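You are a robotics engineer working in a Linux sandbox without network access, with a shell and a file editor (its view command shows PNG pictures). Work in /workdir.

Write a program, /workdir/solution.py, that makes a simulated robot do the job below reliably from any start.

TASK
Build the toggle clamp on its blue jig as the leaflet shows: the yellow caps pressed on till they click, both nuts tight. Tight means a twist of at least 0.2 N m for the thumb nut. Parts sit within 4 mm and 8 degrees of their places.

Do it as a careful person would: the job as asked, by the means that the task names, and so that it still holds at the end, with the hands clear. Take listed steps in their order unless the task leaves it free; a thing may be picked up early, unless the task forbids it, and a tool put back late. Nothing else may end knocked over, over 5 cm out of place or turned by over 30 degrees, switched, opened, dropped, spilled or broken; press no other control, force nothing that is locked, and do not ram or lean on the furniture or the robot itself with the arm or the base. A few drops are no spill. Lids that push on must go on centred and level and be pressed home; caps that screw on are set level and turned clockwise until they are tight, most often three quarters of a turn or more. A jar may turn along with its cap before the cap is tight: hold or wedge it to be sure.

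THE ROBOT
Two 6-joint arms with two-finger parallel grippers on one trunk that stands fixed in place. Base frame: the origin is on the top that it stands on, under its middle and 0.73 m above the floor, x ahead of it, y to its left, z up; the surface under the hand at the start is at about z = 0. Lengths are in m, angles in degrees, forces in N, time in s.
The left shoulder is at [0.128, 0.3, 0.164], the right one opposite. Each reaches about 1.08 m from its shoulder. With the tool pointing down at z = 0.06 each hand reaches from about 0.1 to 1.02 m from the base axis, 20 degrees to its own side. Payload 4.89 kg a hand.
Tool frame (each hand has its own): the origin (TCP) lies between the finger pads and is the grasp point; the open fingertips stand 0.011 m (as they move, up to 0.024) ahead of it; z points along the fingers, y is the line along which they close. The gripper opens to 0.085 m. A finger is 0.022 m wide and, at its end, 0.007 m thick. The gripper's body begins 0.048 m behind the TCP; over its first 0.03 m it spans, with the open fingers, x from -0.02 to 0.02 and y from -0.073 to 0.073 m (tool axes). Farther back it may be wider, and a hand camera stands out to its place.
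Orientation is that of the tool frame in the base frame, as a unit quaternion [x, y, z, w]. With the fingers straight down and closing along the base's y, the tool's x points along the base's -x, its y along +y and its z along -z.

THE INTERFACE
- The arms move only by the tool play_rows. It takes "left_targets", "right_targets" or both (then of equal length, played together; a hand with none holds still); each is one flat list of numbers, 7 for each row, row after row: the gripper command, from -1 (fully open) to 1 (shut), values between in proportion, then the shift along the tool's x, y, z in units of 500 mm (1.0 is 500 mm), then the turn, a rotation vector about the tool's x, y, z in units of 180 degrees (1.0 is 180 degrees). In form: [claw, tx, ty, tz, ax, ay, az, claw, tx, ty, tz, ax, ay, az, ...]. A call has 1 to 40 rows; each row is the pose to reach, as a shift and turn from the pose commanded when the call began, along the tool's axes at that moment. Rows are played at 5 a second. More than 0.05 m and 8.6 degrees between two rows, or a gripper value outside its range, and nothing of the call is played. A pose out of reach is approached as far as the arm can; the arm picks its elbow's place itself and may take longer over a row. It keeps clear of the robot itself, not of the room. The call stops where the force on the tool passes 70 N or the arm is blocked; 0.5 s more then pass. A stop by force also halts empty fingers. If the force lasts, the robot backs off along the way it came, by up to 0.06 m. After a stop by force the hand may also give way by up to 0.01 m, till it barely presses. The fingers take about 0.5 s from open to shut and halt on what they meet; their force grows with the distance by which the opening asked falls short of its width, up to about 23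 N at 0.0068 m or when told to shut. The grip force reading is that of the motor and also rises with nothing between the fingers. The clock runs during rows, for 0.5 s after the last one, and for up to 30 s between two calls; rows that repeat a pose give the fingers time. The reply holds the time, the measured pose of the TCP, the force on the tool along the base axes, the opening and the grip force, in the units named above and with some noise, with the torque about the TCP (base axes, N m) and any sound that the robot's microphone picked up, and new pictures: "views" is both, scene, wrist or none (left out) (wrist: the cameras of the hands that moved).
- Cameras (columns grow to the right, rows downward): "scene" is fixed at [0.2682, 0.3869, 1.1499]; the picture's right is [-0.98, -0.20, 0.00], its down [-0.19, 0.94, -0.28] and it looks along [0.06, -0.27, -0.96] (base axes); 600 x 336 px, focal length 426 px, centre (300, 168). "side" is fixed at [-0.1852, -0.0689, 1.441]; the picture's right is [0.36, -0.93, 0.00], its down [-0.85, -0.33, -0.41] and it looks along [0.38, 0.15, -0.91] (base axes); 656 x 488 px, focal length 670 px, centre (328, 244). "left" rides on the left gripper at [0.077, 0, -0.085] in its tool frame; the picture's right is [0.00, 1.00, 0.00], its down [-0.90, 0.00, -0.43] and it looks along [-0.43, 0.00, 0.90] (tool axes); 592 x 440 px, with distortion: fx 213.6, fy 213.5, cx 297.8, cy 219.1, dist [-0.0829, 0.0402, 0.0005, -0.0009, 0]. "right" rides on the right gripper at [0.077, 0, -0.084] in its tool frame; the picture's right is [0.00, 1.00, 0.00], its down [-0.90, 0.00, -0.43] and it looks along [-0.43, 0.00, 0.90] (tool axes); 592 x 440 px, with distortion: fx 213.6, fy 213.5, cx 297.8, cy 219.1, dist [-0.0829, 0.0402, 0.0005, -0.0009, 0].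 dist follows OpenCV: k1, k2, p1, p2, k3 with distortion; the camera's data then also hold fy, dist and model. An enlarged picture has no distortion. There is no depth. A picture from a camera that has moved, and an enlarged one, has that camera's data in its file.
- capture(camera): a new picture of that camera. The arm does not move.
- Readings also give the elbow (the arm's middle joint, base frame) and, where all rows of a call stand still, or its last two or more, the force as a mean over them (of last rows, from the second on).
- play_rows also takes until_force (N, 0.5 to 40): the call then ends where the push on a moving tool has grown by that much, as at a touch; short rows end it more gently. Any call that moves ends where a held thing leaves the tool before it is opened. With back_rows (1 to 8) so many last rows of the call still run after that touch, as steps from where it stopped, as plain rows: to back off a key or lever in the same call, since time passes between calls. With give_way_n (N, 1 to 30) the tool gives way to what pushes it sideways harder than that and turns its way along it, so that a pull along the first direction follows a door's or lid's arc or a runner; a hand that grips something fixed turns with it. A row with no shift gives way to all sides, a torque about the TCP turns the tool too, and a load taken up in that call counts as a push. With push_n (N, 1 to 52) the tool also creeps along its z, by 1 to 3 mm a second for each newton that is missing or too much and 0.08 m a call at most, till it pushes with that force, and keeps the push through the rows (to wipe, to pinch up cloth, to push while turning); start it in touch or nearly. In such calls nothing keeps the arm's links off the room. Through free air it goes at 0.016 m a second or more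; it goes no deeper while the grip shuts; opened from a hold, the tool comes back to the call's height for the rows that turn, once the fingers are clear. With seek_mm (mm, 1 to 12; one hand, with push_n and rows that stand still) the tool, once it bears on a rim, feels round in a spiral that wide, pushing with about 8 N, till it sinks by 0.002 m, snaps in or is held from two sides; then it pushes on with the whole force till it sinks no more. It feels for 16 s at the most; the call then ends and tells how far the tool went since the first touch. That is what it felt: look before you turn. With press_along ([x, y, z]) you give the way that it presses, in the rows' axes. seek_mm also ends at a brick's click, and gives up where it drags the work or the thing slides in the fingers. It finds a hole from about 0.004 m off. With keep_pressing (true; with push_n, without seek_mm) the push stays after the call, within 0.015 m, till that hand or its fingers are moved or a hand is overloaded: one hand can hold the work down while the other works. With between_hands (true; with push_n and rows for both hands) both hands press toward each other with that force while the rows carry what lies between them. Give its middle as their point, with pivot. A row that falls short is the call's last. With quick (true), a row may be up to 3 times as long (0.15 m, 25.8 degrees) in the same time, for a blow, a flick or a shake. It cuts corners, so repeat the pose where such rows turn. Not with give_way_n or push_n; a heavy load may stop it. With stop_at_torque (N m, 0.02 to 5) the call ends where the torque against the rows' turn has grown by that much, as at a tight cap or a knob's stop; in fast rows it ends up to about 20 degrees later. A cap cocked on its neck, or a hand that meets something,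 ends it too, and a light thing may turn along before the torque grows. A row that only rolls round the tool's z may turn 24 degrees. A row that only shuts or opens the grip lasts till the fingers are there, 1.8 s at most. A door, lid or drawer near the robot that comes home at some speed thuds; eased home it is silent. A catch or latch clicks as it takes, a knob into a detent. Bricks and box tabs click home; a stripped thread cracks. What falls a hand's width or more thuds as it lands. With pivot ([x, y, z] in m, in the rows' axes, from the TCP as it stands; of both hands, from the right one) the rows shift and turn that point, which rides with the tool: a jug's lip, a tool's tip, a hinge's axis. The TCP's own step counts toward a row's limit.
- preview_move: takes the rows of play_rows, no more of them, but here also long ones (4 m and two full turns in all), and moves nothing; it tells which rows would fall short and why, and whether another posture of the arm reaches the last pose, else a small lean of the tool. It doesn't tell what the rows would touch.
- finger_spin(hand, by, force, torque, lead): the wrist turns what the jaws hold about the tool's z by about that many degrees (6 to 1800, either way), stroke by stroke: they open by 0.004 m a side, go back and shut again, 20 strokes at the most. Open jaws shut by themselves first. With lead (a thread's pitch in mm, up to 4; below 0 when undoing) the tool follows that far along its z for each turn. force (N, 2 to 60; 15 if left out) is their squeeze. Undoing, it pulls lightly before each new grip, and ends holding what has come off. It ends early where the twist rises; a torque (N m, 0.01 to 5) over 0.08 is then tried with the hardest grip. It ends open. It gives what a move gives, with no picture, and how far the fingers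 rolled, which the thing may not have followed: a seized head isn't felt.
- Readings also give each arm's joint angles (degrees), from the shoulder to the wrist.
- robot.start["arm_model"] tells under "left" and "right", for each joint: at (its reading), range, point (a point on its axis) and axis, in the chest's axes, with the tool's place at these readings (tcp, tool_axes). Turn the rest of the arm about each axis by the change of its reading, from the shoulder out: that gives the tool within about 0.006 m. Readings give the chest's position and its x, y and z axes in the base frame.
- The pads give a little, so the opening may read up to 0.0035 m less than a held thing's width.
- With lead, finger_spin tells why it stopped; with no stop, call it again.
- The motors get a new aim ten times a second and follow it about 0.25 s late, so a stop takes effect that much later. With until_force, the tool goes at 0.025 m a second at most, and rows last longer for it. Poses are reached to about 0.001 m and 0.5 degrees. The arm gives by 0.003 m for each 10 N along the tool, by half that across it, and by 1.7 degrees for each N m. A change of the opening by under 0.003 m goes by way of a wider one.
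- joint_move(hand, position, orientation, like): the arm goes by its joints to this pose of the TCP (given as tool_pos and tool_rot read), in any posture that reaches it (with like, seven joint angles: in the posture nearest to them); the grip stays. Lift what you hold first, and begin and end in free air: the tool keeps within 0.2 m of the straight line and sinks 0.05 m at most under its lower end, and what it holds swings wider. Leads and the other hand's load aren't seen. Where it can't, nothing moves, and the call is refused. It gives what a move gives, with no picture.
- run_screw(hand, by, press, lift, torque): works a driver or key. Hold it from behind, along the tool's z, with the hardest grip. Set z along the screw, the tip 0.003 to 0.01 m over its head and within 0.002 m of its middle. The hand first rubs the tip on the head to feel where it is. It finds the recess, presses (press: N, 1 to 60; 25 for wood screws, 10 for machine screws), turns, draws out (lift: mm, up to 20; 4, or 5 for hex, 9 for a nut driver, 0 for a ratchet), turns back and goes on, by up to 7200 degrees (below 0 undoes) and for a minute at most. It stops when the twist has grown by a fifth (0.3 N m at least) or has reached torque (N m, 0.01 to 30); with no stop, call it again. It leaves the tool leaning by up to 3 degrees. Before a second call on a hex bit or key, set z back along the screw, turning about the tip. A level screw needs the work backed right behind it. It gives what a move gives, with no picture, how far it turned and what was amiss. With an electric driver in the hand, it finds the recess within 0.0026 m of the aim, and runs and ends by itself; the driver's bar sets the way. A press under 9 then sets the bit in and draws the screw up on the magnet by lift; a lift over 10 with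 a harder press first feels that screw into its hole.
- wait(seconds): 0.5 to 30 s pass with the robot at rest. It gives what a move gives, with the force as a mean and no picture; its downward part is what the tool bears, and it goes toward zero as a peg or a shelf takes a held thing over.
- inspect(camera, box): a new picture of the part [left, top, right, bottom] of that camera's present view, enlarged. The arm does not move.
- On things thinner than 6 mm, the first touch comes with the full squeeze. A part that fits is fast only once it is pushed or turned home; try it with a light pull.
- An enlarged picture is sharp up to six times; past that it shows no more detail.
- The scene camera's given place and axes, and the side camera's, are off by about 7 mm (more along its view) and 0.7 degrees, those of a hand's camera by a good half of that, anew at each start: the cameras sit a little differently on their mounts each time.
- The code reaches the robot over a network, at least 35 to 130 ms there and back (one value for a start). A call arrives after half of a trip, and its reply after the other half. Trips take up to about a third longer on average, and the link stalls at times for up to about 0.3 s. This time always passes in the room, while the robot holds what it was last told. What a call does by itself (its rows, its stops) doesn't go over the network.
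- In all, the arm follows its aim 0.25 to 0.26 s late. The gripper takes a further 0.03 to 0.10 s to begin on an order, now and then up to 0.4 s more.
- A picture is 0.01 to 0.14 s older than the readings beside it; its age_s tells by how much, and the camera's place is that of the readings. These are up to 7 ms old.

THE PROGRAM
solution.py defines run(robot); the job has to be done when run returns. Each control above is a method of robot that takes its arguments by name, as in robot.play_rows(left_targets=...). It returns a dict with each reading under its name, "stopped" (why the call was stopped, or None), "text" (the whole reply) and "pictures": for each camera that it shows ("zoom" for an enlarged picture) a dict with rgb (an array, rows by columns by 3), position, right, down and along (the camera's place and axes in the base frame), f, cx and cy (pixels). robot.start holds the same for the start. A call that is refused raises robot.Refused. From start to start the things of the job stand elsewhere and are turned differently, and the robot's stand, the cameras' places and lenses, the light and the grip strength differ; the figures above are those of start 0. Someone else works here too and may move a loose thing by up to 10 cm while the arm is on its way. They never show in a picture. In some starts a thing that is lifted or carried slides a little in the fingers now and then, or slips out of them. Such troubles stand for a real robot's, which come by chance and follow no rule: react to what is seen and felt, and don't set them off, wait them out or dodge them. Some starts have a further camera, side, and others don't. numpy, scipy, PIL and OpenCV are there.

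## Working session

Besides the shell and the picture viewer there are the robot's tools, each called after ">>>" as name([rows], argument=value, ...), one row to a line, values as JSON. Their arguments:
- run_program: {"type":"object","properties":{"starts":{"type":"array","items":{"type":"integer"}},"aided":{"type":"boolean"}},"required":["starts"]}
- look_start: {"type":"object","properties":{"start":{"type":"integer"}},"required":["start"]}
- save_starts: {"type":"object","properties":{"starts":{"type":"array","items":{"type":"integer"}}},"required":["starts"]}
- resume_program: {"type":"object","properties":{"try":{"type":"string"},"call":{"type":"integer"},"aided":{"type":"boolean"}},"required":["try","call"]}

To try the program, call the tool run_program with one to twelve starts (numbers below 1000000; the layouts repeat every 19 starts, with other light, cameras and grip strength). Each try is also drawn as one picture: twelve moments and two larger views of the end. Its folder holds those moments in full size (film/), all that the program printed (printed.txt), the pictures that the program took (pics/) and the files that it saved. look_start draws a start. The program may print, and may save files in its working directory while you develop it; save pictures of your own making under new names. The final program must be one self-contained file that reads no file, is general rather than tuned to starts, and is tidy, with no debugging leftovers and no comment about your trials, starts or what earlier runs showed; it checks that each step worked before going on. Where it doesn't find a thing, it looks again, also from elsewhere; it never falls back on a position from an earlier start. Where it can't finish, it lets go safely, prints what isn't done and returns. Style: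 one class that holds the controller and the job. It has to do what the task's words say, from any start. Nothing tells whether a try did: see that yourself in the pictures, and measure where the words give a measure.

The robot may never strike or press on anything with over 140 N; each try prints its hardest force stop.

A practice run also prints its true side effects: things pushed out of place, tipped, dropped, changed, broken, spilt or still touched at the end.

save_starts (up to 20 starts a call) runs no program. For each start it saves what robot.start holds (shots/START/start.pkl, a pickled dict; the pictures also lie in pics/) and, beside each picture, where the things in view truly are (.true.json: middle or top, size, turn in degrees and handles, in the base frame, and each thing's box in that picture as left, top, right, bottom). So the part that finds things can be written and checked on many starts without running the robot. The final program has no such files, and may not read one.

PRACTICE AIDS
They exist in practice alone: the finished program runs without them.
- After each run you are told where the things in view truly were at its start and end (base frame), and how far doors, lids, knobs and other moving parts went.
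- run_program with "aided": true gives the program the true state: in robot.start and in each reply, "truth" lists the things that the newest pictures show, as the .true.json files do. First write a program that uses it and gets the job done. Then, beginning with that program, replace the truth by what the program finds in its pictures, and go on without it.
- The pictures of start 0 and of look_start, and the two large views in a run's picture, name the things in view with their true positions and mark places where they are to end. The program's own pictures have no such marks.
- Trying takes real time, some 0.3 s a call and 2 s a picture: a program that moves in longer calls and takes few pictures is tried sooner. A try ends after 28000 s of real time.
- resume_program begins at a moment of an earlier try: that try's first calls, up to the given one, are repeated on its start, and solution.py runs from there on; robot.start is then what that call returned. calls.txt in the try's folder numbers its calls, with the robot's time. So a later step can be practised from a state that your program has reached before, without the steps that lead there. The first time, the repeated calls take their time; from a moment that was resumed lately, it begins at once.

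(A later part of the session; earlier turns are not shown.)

```bash
cd /workdir; ls; ls dev; wc -l dev/p*.py; cat dev/build.sh; cat dev/lg2
```

```text
dev
pics
runs
shots
solution.py
start0
tmp
tools_montage.py
base.py
build.sh
e1.py
ed.py
lg
lg2
lib.py
m_jig.py
m_jig2.py
m_parts.py
measure.py
mkstate.py
mont.py
msh.py
o_bench.py
o_cal.py
o_cand.py
o_det.py
o_det2.py
o_fix.py
o_near.py
o_plan.py
o_refit.py
o_rests.py
o_right.py
o_self.py
o_x.py
o_y.py
o_z.py
off.py
p1_geom.py
p2_parts.py
p3_vision.py
p4_reach.py
p5_job.py
t_a.py
t_b.py
t_dev.py
t_drop.py
t_full.py
t_prev.py
t_res.py
t_state.py
t_survey.py
t_torque.py
util.py
v.py
  194 dev/p1_geom.py
  175 dev/p2_parts.py
  294 dev/p3_vision.py
  150 dev/p4_reach.py
  772 dev/p5_job.py
 1585 total
#!/bin/sh
cd /workdir
cat dev/p1_geom.py dev/p2_parts.py dev/p3_vision.py dev/p4_reach.py dev/p5_job.py > dev/lib.py
cat dev/lib.py "$@" > solution.py
python3 -c "import ast;ast.parse(open('/workdir/solution.py').read())"
#!/bin/sh
# lg2 RUN START [from-pattern] : compact log; keeps only the last fit of each look
sed -n "/${3:-.}/,/${4:-^end}/p" /workdir/runs/$1_start$2/log.txt | grep -v "SOUND\|verified.*True\|insert.*True\|^stock foot\|SEEK\|LOST\|load v.* True 0.[6-9]" | sed 's/  */ /g; s/\[ /[/g; s/\.0\b//g' | awk '/^ truth/{if($0==t)next; t=$0} {k=$1" "$2" "$3; if(p!="" && !(k==pk && $2=="fit")) print p; p=$0; pk=k} END{print p}' | grep -v "fit v.* \(pick\|examine\) .* 1 .* t[0-9]\(\.[0-9]\)\? 0\.[7-9][0-9] \[" | cut -c1-${5:-140}
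```

```bash
cd /workdir; cat dev/p1_geom.py dev/p2_parts.py
```

```text
"""Builds the toggle clamp on its jig. Lengths are in mm, angles in degrees, poses are 4x4 matrices."""
import functools
import itertools
import re
from types import SimpleNamespace as Record

import cv2
import numpy as np
from scipy.spatial import cKDTree
from scipy.spatial.distance import cdist
from scipy.spatial.transform import Rotation

X, Y, Z = np.eye(3)


# ---------------------------------------------------------------- poses

def shift(x=0.0, y=0.0, z=0.0):
    pose = np.eye(4)
    pose[:3, 3] = x, y, z
    return pose


def turn(vector, about=(0, 0, 0)):
    """The turn by a rotation vector round a point."""
    pose = np.eye(4)
    pose[:3, :3] = Rotation.from_rotvec(np.array(vector, float), degrees=True).as_matrix()
    pose[:3, 3] = about - pose[:3, :3] @ about
    return pose


def inverse(pose):
    back = np.eye(4)
    back[:3, :3] = pose[:3, :3].T
    back[:3, 3] = -pose[:3, :3].T @ pose[:3, 3]
    return back


def apply(pose, points):
    return np.asarray(points) @ pose[:3, :3].T + pose[:3, 3]


def rotation_vector(pose):
    return Rotation.from_matrix(pose[:3, :3]).as_rotvec(degrees=True)


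def unit(vectors):
    return vectors / np.maximum(np.linalg.norm(vectors, axis=-1, keepdims=True), 1e-9)


def length(vector):
    return float(np.linalg.norm(vector))


def angle_between(a, b):
    return float(np.degrees(np.arctan2(length(np.cross(a, b)), np.dot(a, b))))


def heading(vector):
    return float(np.degrees(np.arctan2(vector[1], vector[0])))


def wrap(angle):
    return (angle + 180) % 360 - 180


def ramp(value, low, high):
    return np.clip((value - low) / (high - low), 0, 1)


def placed_at(pose, point):
    """The pose's orientation at another point."""
    moved = pose.copy()
    moved[:3, 3] = point
    return moved


# ---------------------------------------------------------------- shapes

def circle(centre, radius):
    angles = np.linspace(0, 2 * np.pi, 40, endpoint=False)
    return np.asarray(centre, float) + radius * np.c_[np.cos(angles), np.sin(angles)]


def rounded(corners, radii):
    """A polygon with filleted corners."""
    corners = np.asarray(corners, float)
    points = []
    for before, corner, after, radius in zip(np.roll(corners, 1, 0), corners, np.roll(corners, -1, 0),
                                             np.broadcast_to(radii, len(corners))):
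        if radius == 0:
            points.append(corner)
            continue
        a, b = unit(before - corner), unit(after - corner)
        half = np.arccos(a @ b) / 2
        centre = corner + unit(a + b) * radius / np.sin(half)
        first, last = (heading(corner + side * radius / np.tan(half) - centre) for side in (a, b))
        angles = np.radians(first + wrap(last - first) * np.linspace(0, 1, 10))
        points.extend(centre + radius * np.c_[np.cos(angles), np.sin(angles)])
    return np.array(points)


def rectangle(x0, x1, y0, y1, radii=0):
    return rounded([(x0, y0), (x1, y0), (x1, y1), (x0, y1)], radii)


def bar(joints, width, round_ends=True):
    """The outline of a flat bar along a line of joints, rounded outside each bend."""
    joints, half = np.array(joints, float), width / 2
    ways = unit(np.diff(joints, axis=0))
    if round_ends:
        joints[[0, -1]] += half * np.array([-ways[0], ways[-1]])
    into, out = np.vstack([ways[:1], ways]), np.vstack([ways, ways[-1:]])
    mitres = half * (into + out)[:, ::-1] * [1, -1] / (1 + (into * out).sum(1))[:, None]
    bends = np.sign(into[:, 0] * out[:, 1] - into[:, 1] * out[:, 0])
    right, left = half * (bends > 0), half * (bends < 0)
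    right[[0, -1]] = left[[0, -1]] = 0.999 * half * round_ends
    return rounded(np.vstack([joints + mitres, (joints - mitres)[::-1]]), np.r_[right, left[::-1]])


def resample(outline, spacing):
    """Evenly spaced points on a closed outline, and its direction at each."""
    closed = np.vstack([outline, outline[:1]])
    along = np.r_[0, np.cumsum(np.linalg.norm(np.diff(closed, axis=0), axis=1))]
    count = max(14, int(along[-1] / spacing))
    at = (np.arange(count) + 0.5) * along[-1] / count

    def points(distances):
        return np.stack([np.interp(distances % along[-1], along, column) for column in closed.T], 1)
    return points(at), unit(points(at + 0.4) - points(at - 0.4))


def prism(outline, z0, z1, holes=(), rims=(0.4, 1.0), sides=0.7, frame=np.eye(4), spacing=2.0):
    """An extruded outline. rims and sides tell how well its lower and upper rim and its side edges show."""
    low, high = np.r_[outline.min(0), z0], np.r_[outline.max(0), z1]
    mask = np.zeros(np.ceil((high - low)[1::-1] * 4).astype(int) + 1, np.uint8)
    rings = [outline] + [circle(centre, radius) for centre, radius in holes]
    for ring, value in zip(rings, [1] + [0] * len(holes)):
        cv2.fillPoly(mask, [np.round((ring - low[:2]) * 64).astype(np.int32)], value, shift=4)
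    mask = cv2.erode(mask, np.ones((3, 3), np.uint8), borderValue=0)
    edges = [np.zeros((0, 7))]
    for ring in rings:
        points, ways = resample(ring, spacing if ring is outline else spacing / 2)
        for z, weight in zip((z0, z1), rims):
            if weight:
                level = np.ones((len(points), 1))
                edges.append(np.c_[apply(frame, np.c_[points, z * level]),
                                   np.c_[ways, 0 * level] @ frame[:3, :3].T, weight * level])
    return Record(outline=outline, low=low, high=high, mask=mask > 0, frame=frame, back=inverse(frame),
                  edges=np.vstack(edges), sides=sides, spacing=spacing)


def pin(centre, radius, z0, z1, chamfer, sides=0.7):
    """A round pin with a chamfered tip."""
    return [prism(circle(centre, radius), z0, z1 - chamfer, rims=(0, 0.5), sides=sides),
            prism(circle(centre, radius - chamfer), z1 - chamfer, z1, rims=(0, 0.5), sides=0)]


def hidden(solids, pose, points, eye):
    """Which of the points a body at this pose hides from the eye."""
    result = np.zeros(len(points), bool)
    back = inverse(pose)
    for solid in solids:
        if solid.high[2] - solid.low[2] < 1:
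            continue
        start = apply(solid.back @ back, points)
        way = apply(solid.back @ back, eye) - start
        way[np.abs(way) < 1e-6] = 1e-6
        a, b = (solid.low + 0.2 - start) / way, (solid.high - 0.2 - start) / way
        enter, leave = np.maximum(np.minimum(a, b).max(1), 0), np.minimum(np.maximum(a, b).min(1), 1)
        meet = np.flatnonzero((enter < leave) & ~result)
        steps = enter[meet, None] + (leave - enter)[meet, None] * np.linspace(0, 1, 14)
        cells = ((start[meet, None, :2] + steps[..., None] * way[meet, None, :2] - solid.low[:2]) * 4 + 0.5).astype(int)
        result[meet] = solid.mask[cells[..., 1], cells[..., 0]].any(1)
    return result


def all_edges(solids, eye):
    """Rows of point, direction and weight: the rims, and the side edges that stand out from this eye."""
    edges = []
    for solid in solids:
        edges.append(solid.edges)
        if solid.sides:
            ways = np.roll(solid.outline, -1, 0) - solid.outline
            sight = apply(solid.back, eye)[:2] - solid.outline
            facing = ways[:, 0] * sight[:, 1] > ways[:, 1] * sight[:, 0]
            height = solid.high[2] - solid.low[2]
            count = max(1, int(height / solid.spacing / 1.5))
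            levels = solid.low[2] + (np.arange(count) + 0.5) * height / count
            points = [(*corner, z) for corner in solid.outline[facing != np.roll(facing, 1)] for z in levels]
            if points:
                edges.append(np.c_[apply(solid.frame, points),
                                   np.tile([*solid.frame[:3, 2], solid.sides], (len(points), 1))])
    return np.vstack(edges)


# ---------------------------------------------------------------- the kit
# Parts are drawn as they lie in the finished clamp: the origin is the left stud, z = 0 is a part's underside.

LEFT_STUD, RIGHT_STUD, ARM_PIN, LINK_PIN = np.array([(0.0, 0.0), (75.0, 0.0), (22.0, 30.0), (62.0, 42.0)])
ARM_END, HANDLE_END = np.array([(-79.2, 68.9), (147.5, 118.9)])
BORE = 4.25
BOARD_TOP, JIG_TOP = 10.0, 25.0


def painted(colour, solid):
    solid.colour = colour
    return solid


def body_points(solid, spacing):
    """Points all over a solid's surface, and rows of point and normal for its faces, well away from their rims."""
    low, high = solid.low, solid.high
    depth = cv2.distanceTransform(np.pad(solid.mask, 1).astype(np.uint8), cv2.DIST_L2, 3)[1:-1, 1:-1] / 4
    rows, columns = np.mgrid[spacing * 2:len(depth):spacing * 4, spacing * 2:depth.shape[1]:spacing * 4]
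    grid, depth = np.c_[columns.ravel(), rows.ravel()] / 4 + low[:2], depth[rows, columns].ravel()
    (rim, ways), inner = resample(solid.outline, spacing), grid[depth > min(2.5, depth.max() / 2)]

    def layer(points, z):
        return apply(solid.frame, np.c_[points, np.full(len(points), z)])
    surface = [layer(rim, z) for z in np.linspace(low[2], high[2], 2 + int((high[2] - low[2]) / spacing))]
    surface += [layer(grid[depth > 0], z) for z in (low[2], high[2])]
    outward = np.sign(cv2.contourArea(solid.outline.astype(np.float32), oriented=True)) * np.cross(np.c_[ways, 0 * ways[:, 0]], Z)
    faces = [(layer(inner, high[2]), Z), (layer(inner, low[2]), -Z), (layer(rim, (low[2] + high[2]) / 2), outward)]
    return np.vstack(surface), np.vstack([np.c_[points, np.broadcast_to(normals @ solid.frame[:3, :3].T, points.shape)]
                                          for points, normals in faces])


def shape(name, solids, period=360, leans=(), falls=(), grips=(), spacing=2):
    """A rigid thing that looks the same when turned by period (0: round). It may lie leaning, or fallen over."""
    surfaces, probes = [], {}
    for solid in solids:
        surface, faces = body_points(solid, spacing)
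        surfaces.append(surface)
        if hasattr(solid, "colour"):
            probes[solid.colour] = faces
    points = np.vstack(surfaces)
    centre = (points.min(0) + points.max(0)) / 2
    return Record(name=name, solids=solids, period=period, points=points, probes=probes, centre=centre,
                  radius=np.linalg.norm(points - centre, axis=1).max(), grips=grips,
                  leans=[0 * Z, *leans], falls=list(falls),
                  symmetries=np.array([turn(angle * Z, centre) for angle in range(0, 360, period or 30)]))


def grip(point, along, width, depth, fits=True, roll=0):
    """Jaws shut on a width round a point, camera along a heading, tips depth past it. fits: good for fitting."""
    frame = shift(*point) @ turn(along * Z) @ turn((180 + roll) * X)
    return Record(frame=frame, width=width, depth=depth, fits=fits)


def pin_grips(centre, top):
    """Grips from all sides on a round pin, which serve to move a part out of a tight spot."""
    return [grip((*centre, top - 6), along, 7.8, 6, fits=False) for along in range(0, 180, 30)]


def face_grip(point, thickness):
    """A grip on the upper and lower face, which serves to turn a part that lies on its side."""
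    return grip(point, 0, thickness, 6, fits=False, roll=90)


def flat(point):
    return np.r_[point, 0.0]


def jig_shape():
    outlines = [rectangle(-16, 91, -42, 13), bar([ARM_END, LEFT_STUD, ARM_PIN], 18), bar([RIGHT_STUD, LINK_PIN], 18),
                bar([ARM_PIN, LINK_PIN, HANDLE_END], 18), rectangle(-25, 45, 109, 121)]
    marks = [prism(outline, 0.3, 0.3, rims=(0, 1), sides=0, spacing=3) for outline in outlines]
    for mark in marks:
        for other in outlines:
            if other is not mark.outline:
                mark.edges = mark.edges[[cv2.pointPolygonTest(other.astype(np.float32), tuple(edge[:2]), True) < -1
                                         for edge in mark.edges]]
    plate = prism(rectangle(-104.4, 164.3, -59.5, 134.3, 9.8), BOARD_TOP - JIG_TOP, 0, rims=(0, 0.4), sides=0, spacing=8)
    posts = [(-19.45, -25, 3, 9), (94.45, -25, 3, 9), (-8, -45.35, 3, 9), (83, -45.35, 3, 9), (40, 16.3, 3, 4.7),
             (86, 16.3, 3, 4.7), (-72.2, 46.4, 3, 12), (-55.9, 65.1, 3, 12), (50.15, 38.35, 3, 11), (73.8, 45.6, 3, 11),
             (22, 30, 5.7, 4.2), (62, 42, 5.7, 5), (-64, 55.8, 7, 5), (138.5, 110.6, 7, 14.8)]
    return shape("jig", [painted("blue", plate)] + marks + [prism(circle((x, y), radius), 0, top, rims=(0, 0), sides=0)
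                                                            for x, y, radius, top in posts], spacing=3)


def label_shape():
    """The yellow label on the board in front of the jig."""
    return shape("label", [prism(rectangle(-35, 95, -95, -81), BOARD_TOP - JIG_TOP, BOARD_TOP - JIG_TOP, rims=(0, 1), sides=0)])


def foot_shape():
    plate = prism(rectangle(-15.9, 90.9, -36.3, 12.9, (0, 0, 8, 8)), 0, 4.9)
    plate.edges = plate.edges[plate.edges[:, 1] > -36]
    flange = prism(rectangle(-15.9, 90.9, 0, 28, (0, 0, 1.5, 1.5)), 35.9, 41.9, rims=(1, 1), frame=turn(90 * X),
                   holes=[((3, 17), 3.4), ((72, 17), 3.4)])
    studs = pin(LEFT_STUD, 3.95, 5, 45, 1.1) + pin(RIGHT_STUD, 3.95, 5, 45, 1.1)
    return shape("foot", [painted("steel", plate), flange] + studs, leans=[11 * X, -11 * X, 7 * Y, -7 * Y],
                 falls=[90 * X, 157 * X, -103 * X, 90 * Y, -90 * Y],
                 grips=[grip((x, -38.9, 18), 0, 6, 9) for x in (37.5, 25, 50)]
                 + [grip((x, -38.9, 18), 0, 6, 9, fits=False) for x in (-6, 81)] + [face_grip((37.5, 4, 2.5), 5)]
                 + [grip((37.5, -14.5, 4), 0, 54.8, 6, fits=False)]
                 + pin_grips(LEFT_STUD, 40) + pin_grips(RIGHT_STUD, 40))


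def arm_shape():
    way = unit(ARM_END)
    bolt = shift(*(ARM_END - 1.2 * way), 6.3) @ turn((heading(way) + 90) * Z) @ turn(90 * Y)
    solids = [painted("black", prism(bar([ARM_END, LEFT_STUD, ARM_PIN], 18), 0, 12, holes=[(LEFT_STUD, BORE)])),
              *pin(ARM_PIN, 3.9, 12, 30.7, 1.35), prism(circle((0, 0), 2.9), -15.8, 23.6, rims=(0.3, 0), sides=0.3, frame=bolt),
              prism(circle((0, 0), 5), 23.6, 36.2, rims=(0.3, 0.3), sides=0.3, frame=bolt)]
    return shape("arm", solids, falls=[(139, -73, 0), (3, -171, 0), (-98, 43, 0), (82, -39, 0)],
                 grips=[grip((*(along * way), 6), heading(-way), 18, 4.3) for along in (38, 50, 62)]
                 + [face_grip((*(45 * way), 6), 12)] + pin_grips(ARM_PIN, 30))


def link_shape():
    way, middle = unit(LINK_PIN - RIGHT_STUD), (LINK_PIN + RIGHT_STUD) / 2
    solids = [painted("yellow", prism(bar([RIGHT_STUD, LINK_PIN], 18), 0, 12, holes=[(RIGHT_STUD, BORE)])),
              *pin(LINK_PIN, 3.9, 12, 30.7, 1.35)]
    return shape("link", solids, falls=[90 * flat(way), -90 * flat(way), (156, 33, 0)],
                 grips=[grip((*(middle - back * way), 6), heading(-way), 18, 4.3) for back in (2, 7)]
                 + [grip((*middle, 6), heading(way) + 90, 62, 4.3, fits=False), face_grip((*(middle - 8 * way), 6), 12)]
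                 + pin_grips(LINK_PIN, 30))


def handle_shape():
    way = unit(HANDLE_END - LINK_PIN)
    neck = shift(*LINK_PIN) @ turn(heading(way) * Z)
    plate = prism(bar([ARM_PIN, LINK_PIN, LINK_PIN + 38 * way], 18), 2, 12, holes=[(ARM_PIN, BORE), (LINK_PIN, BORE)])
    plate.edges = plate.edges[(plate.edges[:, :2] - LINK_PIN) @ way < 27]
    sleeve = prism(rectangle(28.2, 114.9, -10.8, 10.8, 3.5), 2.5, 11.3, rims=(0.4, 0.6), sides=0, frame=neck)
    return shape("handle", [painted("steel", plate), painted("red", sleeve)], falls=[180 * X, (67, 60, 0), (-72, -52, 0)],
                 grips=[grip((*(LINK_PIN + along * way), 7), heading(-way), 21.7, 4.8) for along in (34, 44)]
                 + [face_grip((*(LINK_PIN + 40 * way), 7), 8.8)])


def strap_shape():
    holes = [(LEFT_STUD, BORE), (RIGHT_STUD, BORE)]
    solids = [painted("steel", prism(bar([LEFT_STUD, RIGHT_STUD], 19), 10.2, 16.2, holes=holes, rims=(0.6, 1)))]
    solids += [prism(circle(hole[0], 8), 0.4, 10.2, holes=[hole], rims=(0.5, 0)) for hole in holes]
    return shape("strap", solids, period=180, leans=[8 * Y], falls=[180 * X, 87 * X],
                 grips=[grip((x, 0, 13.2), 0, 19, 6) for x in (42, 33)]
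                 + [face_grip((37.5, 0, 13.2), 6), grip((37.5, 0, 11.7), 0, 19, 0, fits=False)])


def cap_shape():
    solids = [prism(circle((0, 0), 8), 0, 11, holes=[((0, 0), 4.1)], rims=(0.6, 0), sides=1, spacing=1.2),
              painted("yellow", prism(circle((0, 0), 8), 1, 11, rims=(0, 1), sides=0, spacing=1.2)),
              prism(circle((0, 0), 6), 11, 12.5, rims=(0, 0.4), sides=0, spacing=1.2)]
    return shape("cap", solids, period=0, falls=[90 * X, 180 * X, 45 * X], grips=[grip((0, 0, 6), 0, 16, 4.3)])


def nut_shape():
    solids = [painted("yellow", prism(circle((0, 0), 12.85), 3.7, 14, holes=[((0, 0), BORE)], spacing=1.5)),
              prism(circle((0, 0), 8), 0, 3.7, holes=[((0, 0), 4.8)], rims=(0.7, 0), spacing=1.5)]
    return shape("nut", solids, period=0, falls=[25 * X, 50 * X, 90 * X, 180 * X], grips=[grip((0, 0, 9), 0, 26, 5.5)])


def tip_reach(opening):
    """How far the fingertips stand ahead of the TCP."""
    return np.sqrt(57 ** 2 - (opening / 2 - 5.5) ** 2) - 32.85


@functools.lru_cache(maxsize=None)
def gripper_shape(opening):
    """The fingers, their links and the palm in the tool frame, for an opening in whole mm."""
    tip, inner = tip_reach(opening), opening / 2
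    upright = np.array([[0, 0, 1, 0], [1, 0, 0, 0], [0, 1, 0, 0], [0, 0, 0, 1.0]])
    pieces = [(rectangle(inner, inner + 7, tip - 38, tip), 11), (rectangle(inner + 6, inner + 13.5, tip - 38, tip - 6), 8),
              (np.array([(inner - 0.5, tip - 38), (inner + 15, tip - 37), (inner + 31, tip - 44),
                         (max(inner + 31, 62), -75), (1, -75), (1, -55)]), 20), (rectangle(0, 37, -85, -48), 20)]
    return shape("gripper", [prism(outline * [side, 1], -half, half, rims=(0, 0), sides=0, frame=upright)
                             for outline, half in pieces for side in (1, -1)], spacing=3)
```

```bash
cd /workdir; cat dev/p3_vision.py
```

```text
# ---------------------------------------------------------------- seeing
# A view holds an undistorted picture, its camera's pose, the gripper that stands in front of it,
# and the known bodies whose edges are not to be taken for those of another part.

UNSEEN = 38


def project(view, points):
    local = apply(inverse(view.camera), points)
    depth = np.maximum(local[..., 2:], 1.0)
    return local[..., :2] / depth * view.f + view.centre, depth[..., 0]


def on_level(view, pixels, z):
    """Where the rays through these pixels meet the height z."""
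    rays = np.c_[(np.asarray(pixels, float) - view.centre) / view.f, np.ones(len(pixels))] @ view.camera[:3, :3].T
    eye = view.camera[:3, 3]
    return eye + rays * (z - eye[2]) / np.minimum(rays[:, 2:], -0.3)


def toward_camera(view, part, pose, rise):
    """The pose moved along the line of sight, so that it rises by that much."""
    way = view.camera[:3, 3] - apply(pose, part.centre)
    return shift(*way / way[2] * rise) @ pose


def smoothed(view, step):
    if step not in view.cache:
        view.cache[step] = cv2.GaussianBlur(view.rgb.astype(np.float32), (0, 0), 0.65 * step)
    return view.cache[step]


def sample(image, pixels):
    pixels = pixels.astype(np.float32)
    return cv2.remap(image, pixels[..., 0], pixels[..., 1], cv2.INTER_LINEAR, borderMode=cv2.BORDER_REPLICATE)


def open_pixels(view):
    """1 where the picture shows the room, 0 at its rim, on the gripper and on the edges of the known bodies."""
    if "open" not in view.cache:
        height, width = view.rgb.shape[:2]
        mask, eye = np.zeros((height, width), np.uint8), view.camera[:3, 3]
        mask[2:-2, 2:-2] = 1
        for solid in view.gripper.solids:
            corners = [(*corner, z) for corner in solid.outline for z in (solid.low[2], solid.high[2])]
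            pixels = project(view, apply(view.tool @ solid.frame, corners))[0]
            cv2.fillConvexPoly(mask, cv2.convexHull(np.clip(pixels, -9000, 9000).astype(np.int32)), 0)
        mask = cv2.erode(mask, np.ones((7, 7), np.uint8))
        for part, pose in view.known:
            edges = all_edges(part.solids, apply(inverse(pose), eye))
            edges = edges[in_sight(view, apply(pose, edges[:, :3]), view.known)]
            (starts, depths), (ends, _) = (project(view, apply(pose, edges[:, :3] + reach * edges[:, 3:6])) for reach in (-2, 2))
            for start, end, depth in zip(starts.round().astype(int).tolist(), ends.round().astype(int).tolist(), depths):
                cv2.line(mask, start, end, 0, int(2.5 + view.f / depth))
        view.cache["open"] = mask
    return view.cache["open"]


def in_sight(view, points, bodies):
    """Which points lie in the picture with neither the gripper nor one of the bodies before them."""
    pixels = project(view, points)[0]
    seen = (pixels > 3).all(1) & (pixels < np.array(view.rgb.shape[1::-1]) - 4).all(1)
    for part, pose in [(view.gripper, view.tool), *bodies]:
        if seen.any():
            seen[seen] = ~hidden(part.solids, pose, points[seen], view.camera[:3, 3])
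    return seen


def visible_edges(view, part, pose, others=()):
    """The part's edges that this view shows, and their share of those that an open view would show."""
    eye = view.camera[:3, 3]
    edges = all_edges(part.solids, apply(inverse(pose), eye))
    edges = edges[~hidden(part.solids, pose, apply(pose, edges[:, :3]), eye)]
    seen = in_sight(view, apply(pose, edges[:, :3]), others)
    if view.known:
        seen &= sample(open_pixels(view), project(view, apply(pose, edges[None, :, :3]))[0])[0] > 0
    return edges[seen], edges[seen, 6].sum() / edges[:, 6].sum()


def nearest_edges(view, pose, edges, reach):
    """Searches across each model edge, reach mm to either side, for an edge in the picture."""
    points = apply(pose, edges[:, :3])
    pixels, depth = project(view, points)
    ways = unit(project(view, points + 0.1 * edges[:, 3:6] @ pose[:3, :3].T)[0] - pixels)
    normals = ways[:, ::-1] * [1, -1]
    scale = view.f / np.median(depth)
    span = min(max(1.3, reach * scale), 40)
    step = max(1, int(span / 7))
    count = int(np.ceil(span / step)) + 2
    across = np.arange(-count, count + 1) * step
    line = pixels[:, None] + normals[:, None] * across[:, None]
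    profile = sum(sample(smoothed(view, step), line + ways[:, None] * aside * step) for aside in (-1.5, 0, 1.5)) / 3
    slope = np.linalg.norm(profile[:, 2:] - profile[:, :-2], axis=2) / 2
    before, peak, after = slope[:, :-2], slope[:, 1:-1], slope[:, 2:]
    offsets = across[2:-2] + step * np.clip(0.5 * (before - after) / np.minimum(before - 2 * peak + after, -1e-6), -1, 1)
    contrast = np.where((peak >= before) & (peak > after), peak, 0)
    best = np.arange(len(edges)), (contrast / (contrast + 10) * np.exp(-0.8 * (offsets / span) ** 2)).argmax(1)
    slant = np.c_[normals, -(normals * (pixels - view.centre)).sum(1) / view.f] * (view.f / scale / depth)[:, None]
    return Record(points=points, offset=offsets[best] / scale, contrast=contrast[best], weight=edges[:, 6],
                  across=slant @ view.camera[:3, :3].T, reach=span / scale, pixel=1 / scale)


def motion_rows(found, pivot):
    """How a shift and a turn about the pivot move the model across its edges in the picture."""
    return np.c_[found.across, np.radians(np.cross(found.points - pivot, found.across))]


def solve_robustly(rows, founds, stiffness, pull):
    """The step that best closes the gaps between model and picture, with outliers set aside."""
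    offsets = np.concatenate([found.offset for found in founds])
    trust = np.concatenate([found.weight * found.contrast / (found.contrast + 8) / max(0.3, found.pixel) ** 2
                            for found in founds])
    spread = np.concatenate([np.full(len(found.offset), 0.5 * found.reach) for found in founds])
    step = np.zeros(rows.shape[1])
    for _ in range(4):
        weighted = rows.T * trust / (1 + ((offsets - rows @ step) / spread) ** 2) ** 2
        step = np.linalg.solve(weighted @ rows + stiffness, weighted @ offsets + pull)
    return step


def refine(part, pose, views, reaches, slack=(20, 20, 20, 30, 30, 30), others=()):
    """Moves the model onto the edges in the views. slack: how far it may be off, along and about its own axes."""
    axes = np.kron(np.eye(2), pose[:3, :3])
    prior = axes @ np.diag(1 / np.array(slack, float) ** 2) @ axes.T
    first, edges = pose, None
    for index, reach in enumerate(reaches):
        if index % 3 == 0:
            edges = [visible_edges(view, part, pose, others)[0] for view in views]
        founds = [nearest_edges(view, pose, seen, reach) for view, seen in zip(views, edges) if len(seen) > 8]
        if not founds:
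            break
        pivot = apply(pose, part.centre)
        strayed = np.r_[apply(first, part.centre) - pivot, rotation_vector(first @ inverse(pose))]
        damping = np.diag([0.3, 0.3, 0.3, 0.05, 0.05, 0.05]) * min(reach, 2)
        step = solve_robustly(np.vstack([motion_rows(found, pivot) for found in founds]), founds,
                              prior + damping, prior @ strayed)
        pose = shift(*step[:3]) @ turn(step[3:], pivot) @ pose
    return pose


def edge_support(part, pose, view, others=()):
    """The share of the model's visible edges that the picture bears out, overall and in the worst direction."""
    edges, share = visible_edges(view, part, pose, others)
    if len(edges) <= 8:
        return 0.0
    found = nearest_edges(view, pose, edges, 0.6)
    near = np.exp(-0.5 * (found.offset / max(0.3, 0.6 * found.pixel)) ** 2)
    borne = near * found.contrast ** 2 / (found.contrast ** 2 + 3 ** 2)
    normals = unit(found.across @ view.camera[:3, :2])
    worst = min(np.average(borne, weights=found.weight * (normals @ way) ** 4 + 1e-6) for way in circle((0, 0), 1)[:20:2])
    return float(np.average(borne, weights=found.weight) + worst) / 2 * min(1.0, share / 0.3)


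def colour_map(view, colour):
    """How well each pixel has one of the kit's colours, 0 to 255."""
    if colour not in view.cache:
        red, green, blue = smoothed(view, 1).transpose(2, 0, 1)
        top = np.maximum(np.maximum(red, green), blue) + 10
        shade, warmth, chill = top / np.percentile(top[::8, ::8], 70), (np.minimum(red, green) - blue) / top, (blue - red) / top
        yellow, scarlet = ramp(warmth, 0.12, 0.26), ramp((red - green) / top, 0.3, 0.45)
        match = {"yellow": yellow * (1 - scarlet), "red": scarlet, "blue": ramp(chill, 0.15, 0.28),
                 "black": (1 - yellow) * (1 - scarlet) * ramp(shade, 0.85, 0.6),
                 "steel": ramp(warmth, 0.4, 0.25) * (1 - scarlet) * ramp(chill, 0.4, 0.25) * ramp(shade, 0.2, 0.35)}
        view.cache.update({name: (255 * value).astype(np.uint8) for name, value in match.items()})
    return view.cache[colour]


def colour_probes(part, colour, pose, count):
    """Points just inside the part that should show this colour. Steel counts only on top, where it mirrors no colours."""
    faces = part.probes[colour]
    upward = faces[:, 3:] @ pose[2, :3]
    faces = faces[upward > (0.8 * upward.max() if colour == "steel" else 0.4)]
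    return (faces[:, :3] - 2 * faces[:, 3:])[np.linspace(0, len(faces) - 1, count).astype(int)]


def colour_support(part, pose, view, others=()):
    """How well the picture has the part's plain colours, and no foreign one, where the part should be: 0 to 1."""
    support, image = 1.0, smoothed(view, 1)
    body = apply(pose, part.points[::1 + len(part.points) // 150])
    foreign = sum(sample(colour_map(view, colour), project(view, body[None])[0])[0] / 255
                  for colour in {"yellow", "red"} - set(part.probes))
    support *= ramp(np.mean(foreign * in_sight(view, body, others)), 0.55, 0.25)
    for colour in part.probes:
        points = apply(pose, colour_probes(part, colour, pose, 100))
        points = points[in_sight(view, points, others)]
        if len(points) < 8:
            support *= 0.8
            continue
        pixels, depth = project(view, points[None])
        steps = np.eye(2) * 0.8 * view.f / np.median(depth)
        texture = np.linalg.norm([sample(image, pixels + step) - sample(image, pixels - step) for step in steps], axis=(0, 3))
        support *= min(1.0, sample(colour_map(view, colour), pixels).mean() / 165) * ramp(np.median(texture), 66, 24)
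    return support


def likeness(part, pose, view, others=()):
    return edge_support(part, pose, view, others) * colour_support(part, pose, view, others)


def cue_maps(view, window, cell, z):
    """Maps of a level window of the room: how clearly an edge in each of 8 directions, and each colour, shows."""
    key = (*window, cell, z)
    if key not in view.cache:
        x0, y0, columns, rows = window
        ys, xs = (np.mgrid[:2 * rows, :2 * columns] - 0.5) * cell / 2
        pixels, depth = project(view, np.dstack([xs + x0, ys + y0, np.full(xs.shape, z)]))
        image = sample(smoothed(view, max(1, int(cell / 2 * view.f / np.median(depth)))), pixels)
        dx, dy = (cv2.Sobel(image, cv2.CV_32F, *order) / 8 for order in ((1, 0), (0, 1)))
        xx, yy, xy = (np.einsum("ijk,ijk->ij", a, b) for a, b in ((dx, dx), (dy, dy), (dx, dy)))
        power, shown = xx + yy + 1e-6, sample(open_pixels(view), pixels) > 0
        clear = 255 * np.sqrt(power) / (np.sqrt(power) + 3)
        maps = {colour: sample(colour_map(view, colour), pixels) for colour in ("yellow", "red", "blue", "black", "steel")}
        for way in range(8):
            c, s = np.float32([np.cos(way * np.pi / 8), np.sin(way * np.pi / 8)])
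            maps[way] = (clear * ((xx * s * s + yy * c * c - 2 * xy * s * c) / power) ** 4).astype(np.uint8)
        view.cache[key] = {cue: cv2.dilate(np.where(shown, value, UNSEEN), np.ones((2, 2), np.uint8))[1::2, 1::2].copy()
                           for cue, value in maps.items()}
    return view.cache[key]


def scope_round(middle, reach, cell):
    """Where a search looks: on the level of a point and this far round it, in steps of cell."""
    return Record(middle=np.array(middle, float), reach=reach, cell=cell)


def all_tilts(part):
    """Tilts that are spread evenly over the ways in which a part can lie, short of standing on end."""
    angles = np.linspace(0, 180, 9) if part.period == 0 else np.degrees(np.arccos(np.linspace(1, -1, 70)))
    tilts = [apply(turn(137.5 * index * Z), angle * X) for index, angle in enumerate(angles)]
    return [tilt for tilt in tilts if np.ptp(part.points @ turn(tilt)[2, :3]) < 35 + part.radius / 2]


def match_outline(view, part, tilt, scope):
    """Poses of a part that lies at this tilt within the scope, the best first, found by sliding its cues about."""
    (height, width), level, cell = view.rgb.shape[:2], scope.middle[2], scope.cell
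    corners = on_level(view, [(0, 0), (width, 0), (0, height), (width, height)], level)[:, :2]
    corners = np.clip(corners, scope.middle[:2] - scope.reach, scope.middle[:2] + scope.reach)
    low = corners.min(0) // cell * cell
    columns, rows = ((corners.max(0) - low) // cell).astype(int)
    if min(columns, rows) * cell < 40:
        return
    lying = turn(tilt) @ shift(*-part.centre)
    lying = shift(z=level - apply(lying, part.points)[:, 2].min()) @ lying
    eye = part.centre + 1000 * lying[2, :3]
    edges = all_edges(part.solids, eye)
    edges = edges[~hidden(part.solids, np.eye(4), edges[:, :3], eye) & (np.abs(edges[:, 3:6] @ lying[2, :3]) < 0.8)]
    parallels = np.abs(edges[:, 3:6] @ edges[:, 3:6].T) ** 16 @ edges[:, 6] ** 2
    share = np.cumsum(edges[:, 6] ** 2 / np.sqrt(parallels))
    edges = edges[np.searchsorted(share, (np.arange(90) + 0.5) * share[-1] / 90)]
    probes = [(colour, point) for colour in part.probes
              for point in colour_probes(part, colour, lying, 12 if colour == "steel" else 30)]
    period, margin = part.period if abs(lying[2, 2]) > 0.999 else 360, int(part.radius / cell) + 2
    best, best_yaw, padded = np.zeros((rows, columns), np.uint16), np.zeros((rows, columns)), {}
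    for yaw in np.arange(0, max(period, 1), min(15, np.degrees(1.8 * cell / part.radius))):
        pose = turn(yaw * Z) @ lying
        points, ways = apply(pose, [*edges[:, :3], *(point for _, point in probes)]), edges[:, 3:6] @ pose[:3, :3].T
        cues = (np.round(np.arctan2(ways[:, 1], ways[:, 0]) * 8 / np.pi) % 8).tolist() + [colour for colour, _ in probes]
        total = np.zeros((rows, columns), np.uint16)
        for (column, row, z), cue in zip((np.round(points / (cell, cell, 4)).astype(int) + (margin, margin, 0)).tolist(), cues):
            if (z, cue) not in padded:
                cue_map = cue_maps(view, (*low, columns, rows), cell, 4 * z)[cue]
                padded[z, cue] = np.pad(cue_map, margin, constant_values=UNSEEN).astype(np.uint16)
            total += padded[z, cue][row:row + rows, column:column + columns]
        best_yaw[total > best] = yaw
        np.maximum(best, total, out=best)
    peaks = np.argwhere(best == cv2.dilate(best, np.ones((7, 7), np.uint8)))
    for row, column in peaks[np.argsort(-1.0 * best[tuple(peaks.T)])][:40]:
        yield shift(*(low + cell * np.array([column, row]))) @ turn(best_yaw[row, column] * Z) @ lying


def calibrate_camera(jig, pose, views):
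    """Fits the level jig's pose and the error of the camera's mount together. Returns both."""
    mount, first = inverse(views[0].nominal) @ views[0].camera, pose
    prior = np.diag(1 / np.array([20, 20, 0.005, 0.001, 0.001, 5, 6, 6, 6, 1, 1, 1]) ** 2)
    for reach in (12, 10, 8, 6, 5, 4, 3, 2, 1.5, 1, 0.7, 0.5, 0.5):
        pivot, founds, rows = apply(pose, jig.centre), [], []
        for view in views:
            edges = visible_edges(view, jig, pose)[0]
            if len(edges) > 8:
                founds.append(nearest_edges(view, pose, edges, reach))
                camera_rows = motion_rows(founds[-1], view.camera[:3, 3]) @ np.kron(np.eye(2), view.camera[:3, :3])
                rows.append(np.c_[motion_rows(founds[-1], pivot), -camera_rows])
        if not founds:
            break
        strayed = np.r_[apply(first, jig.centre) - pivot, rotation_vector(first @ inverse(pose)),
                        -mount[:3, 3], -rotation_vector(mount)]
        step = solve_robustly(np.vstack(rows), founds, prior, prior @ strayed)
        pose = shift(*step[:3]) @ turn(step[3:6], pivot) @ pose
        mount = mount @ shift(*step[6:9]) @ turn(step[9:])
        for view in views:
            view.camera = view.nominal @ mount
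    return pose, mount
```

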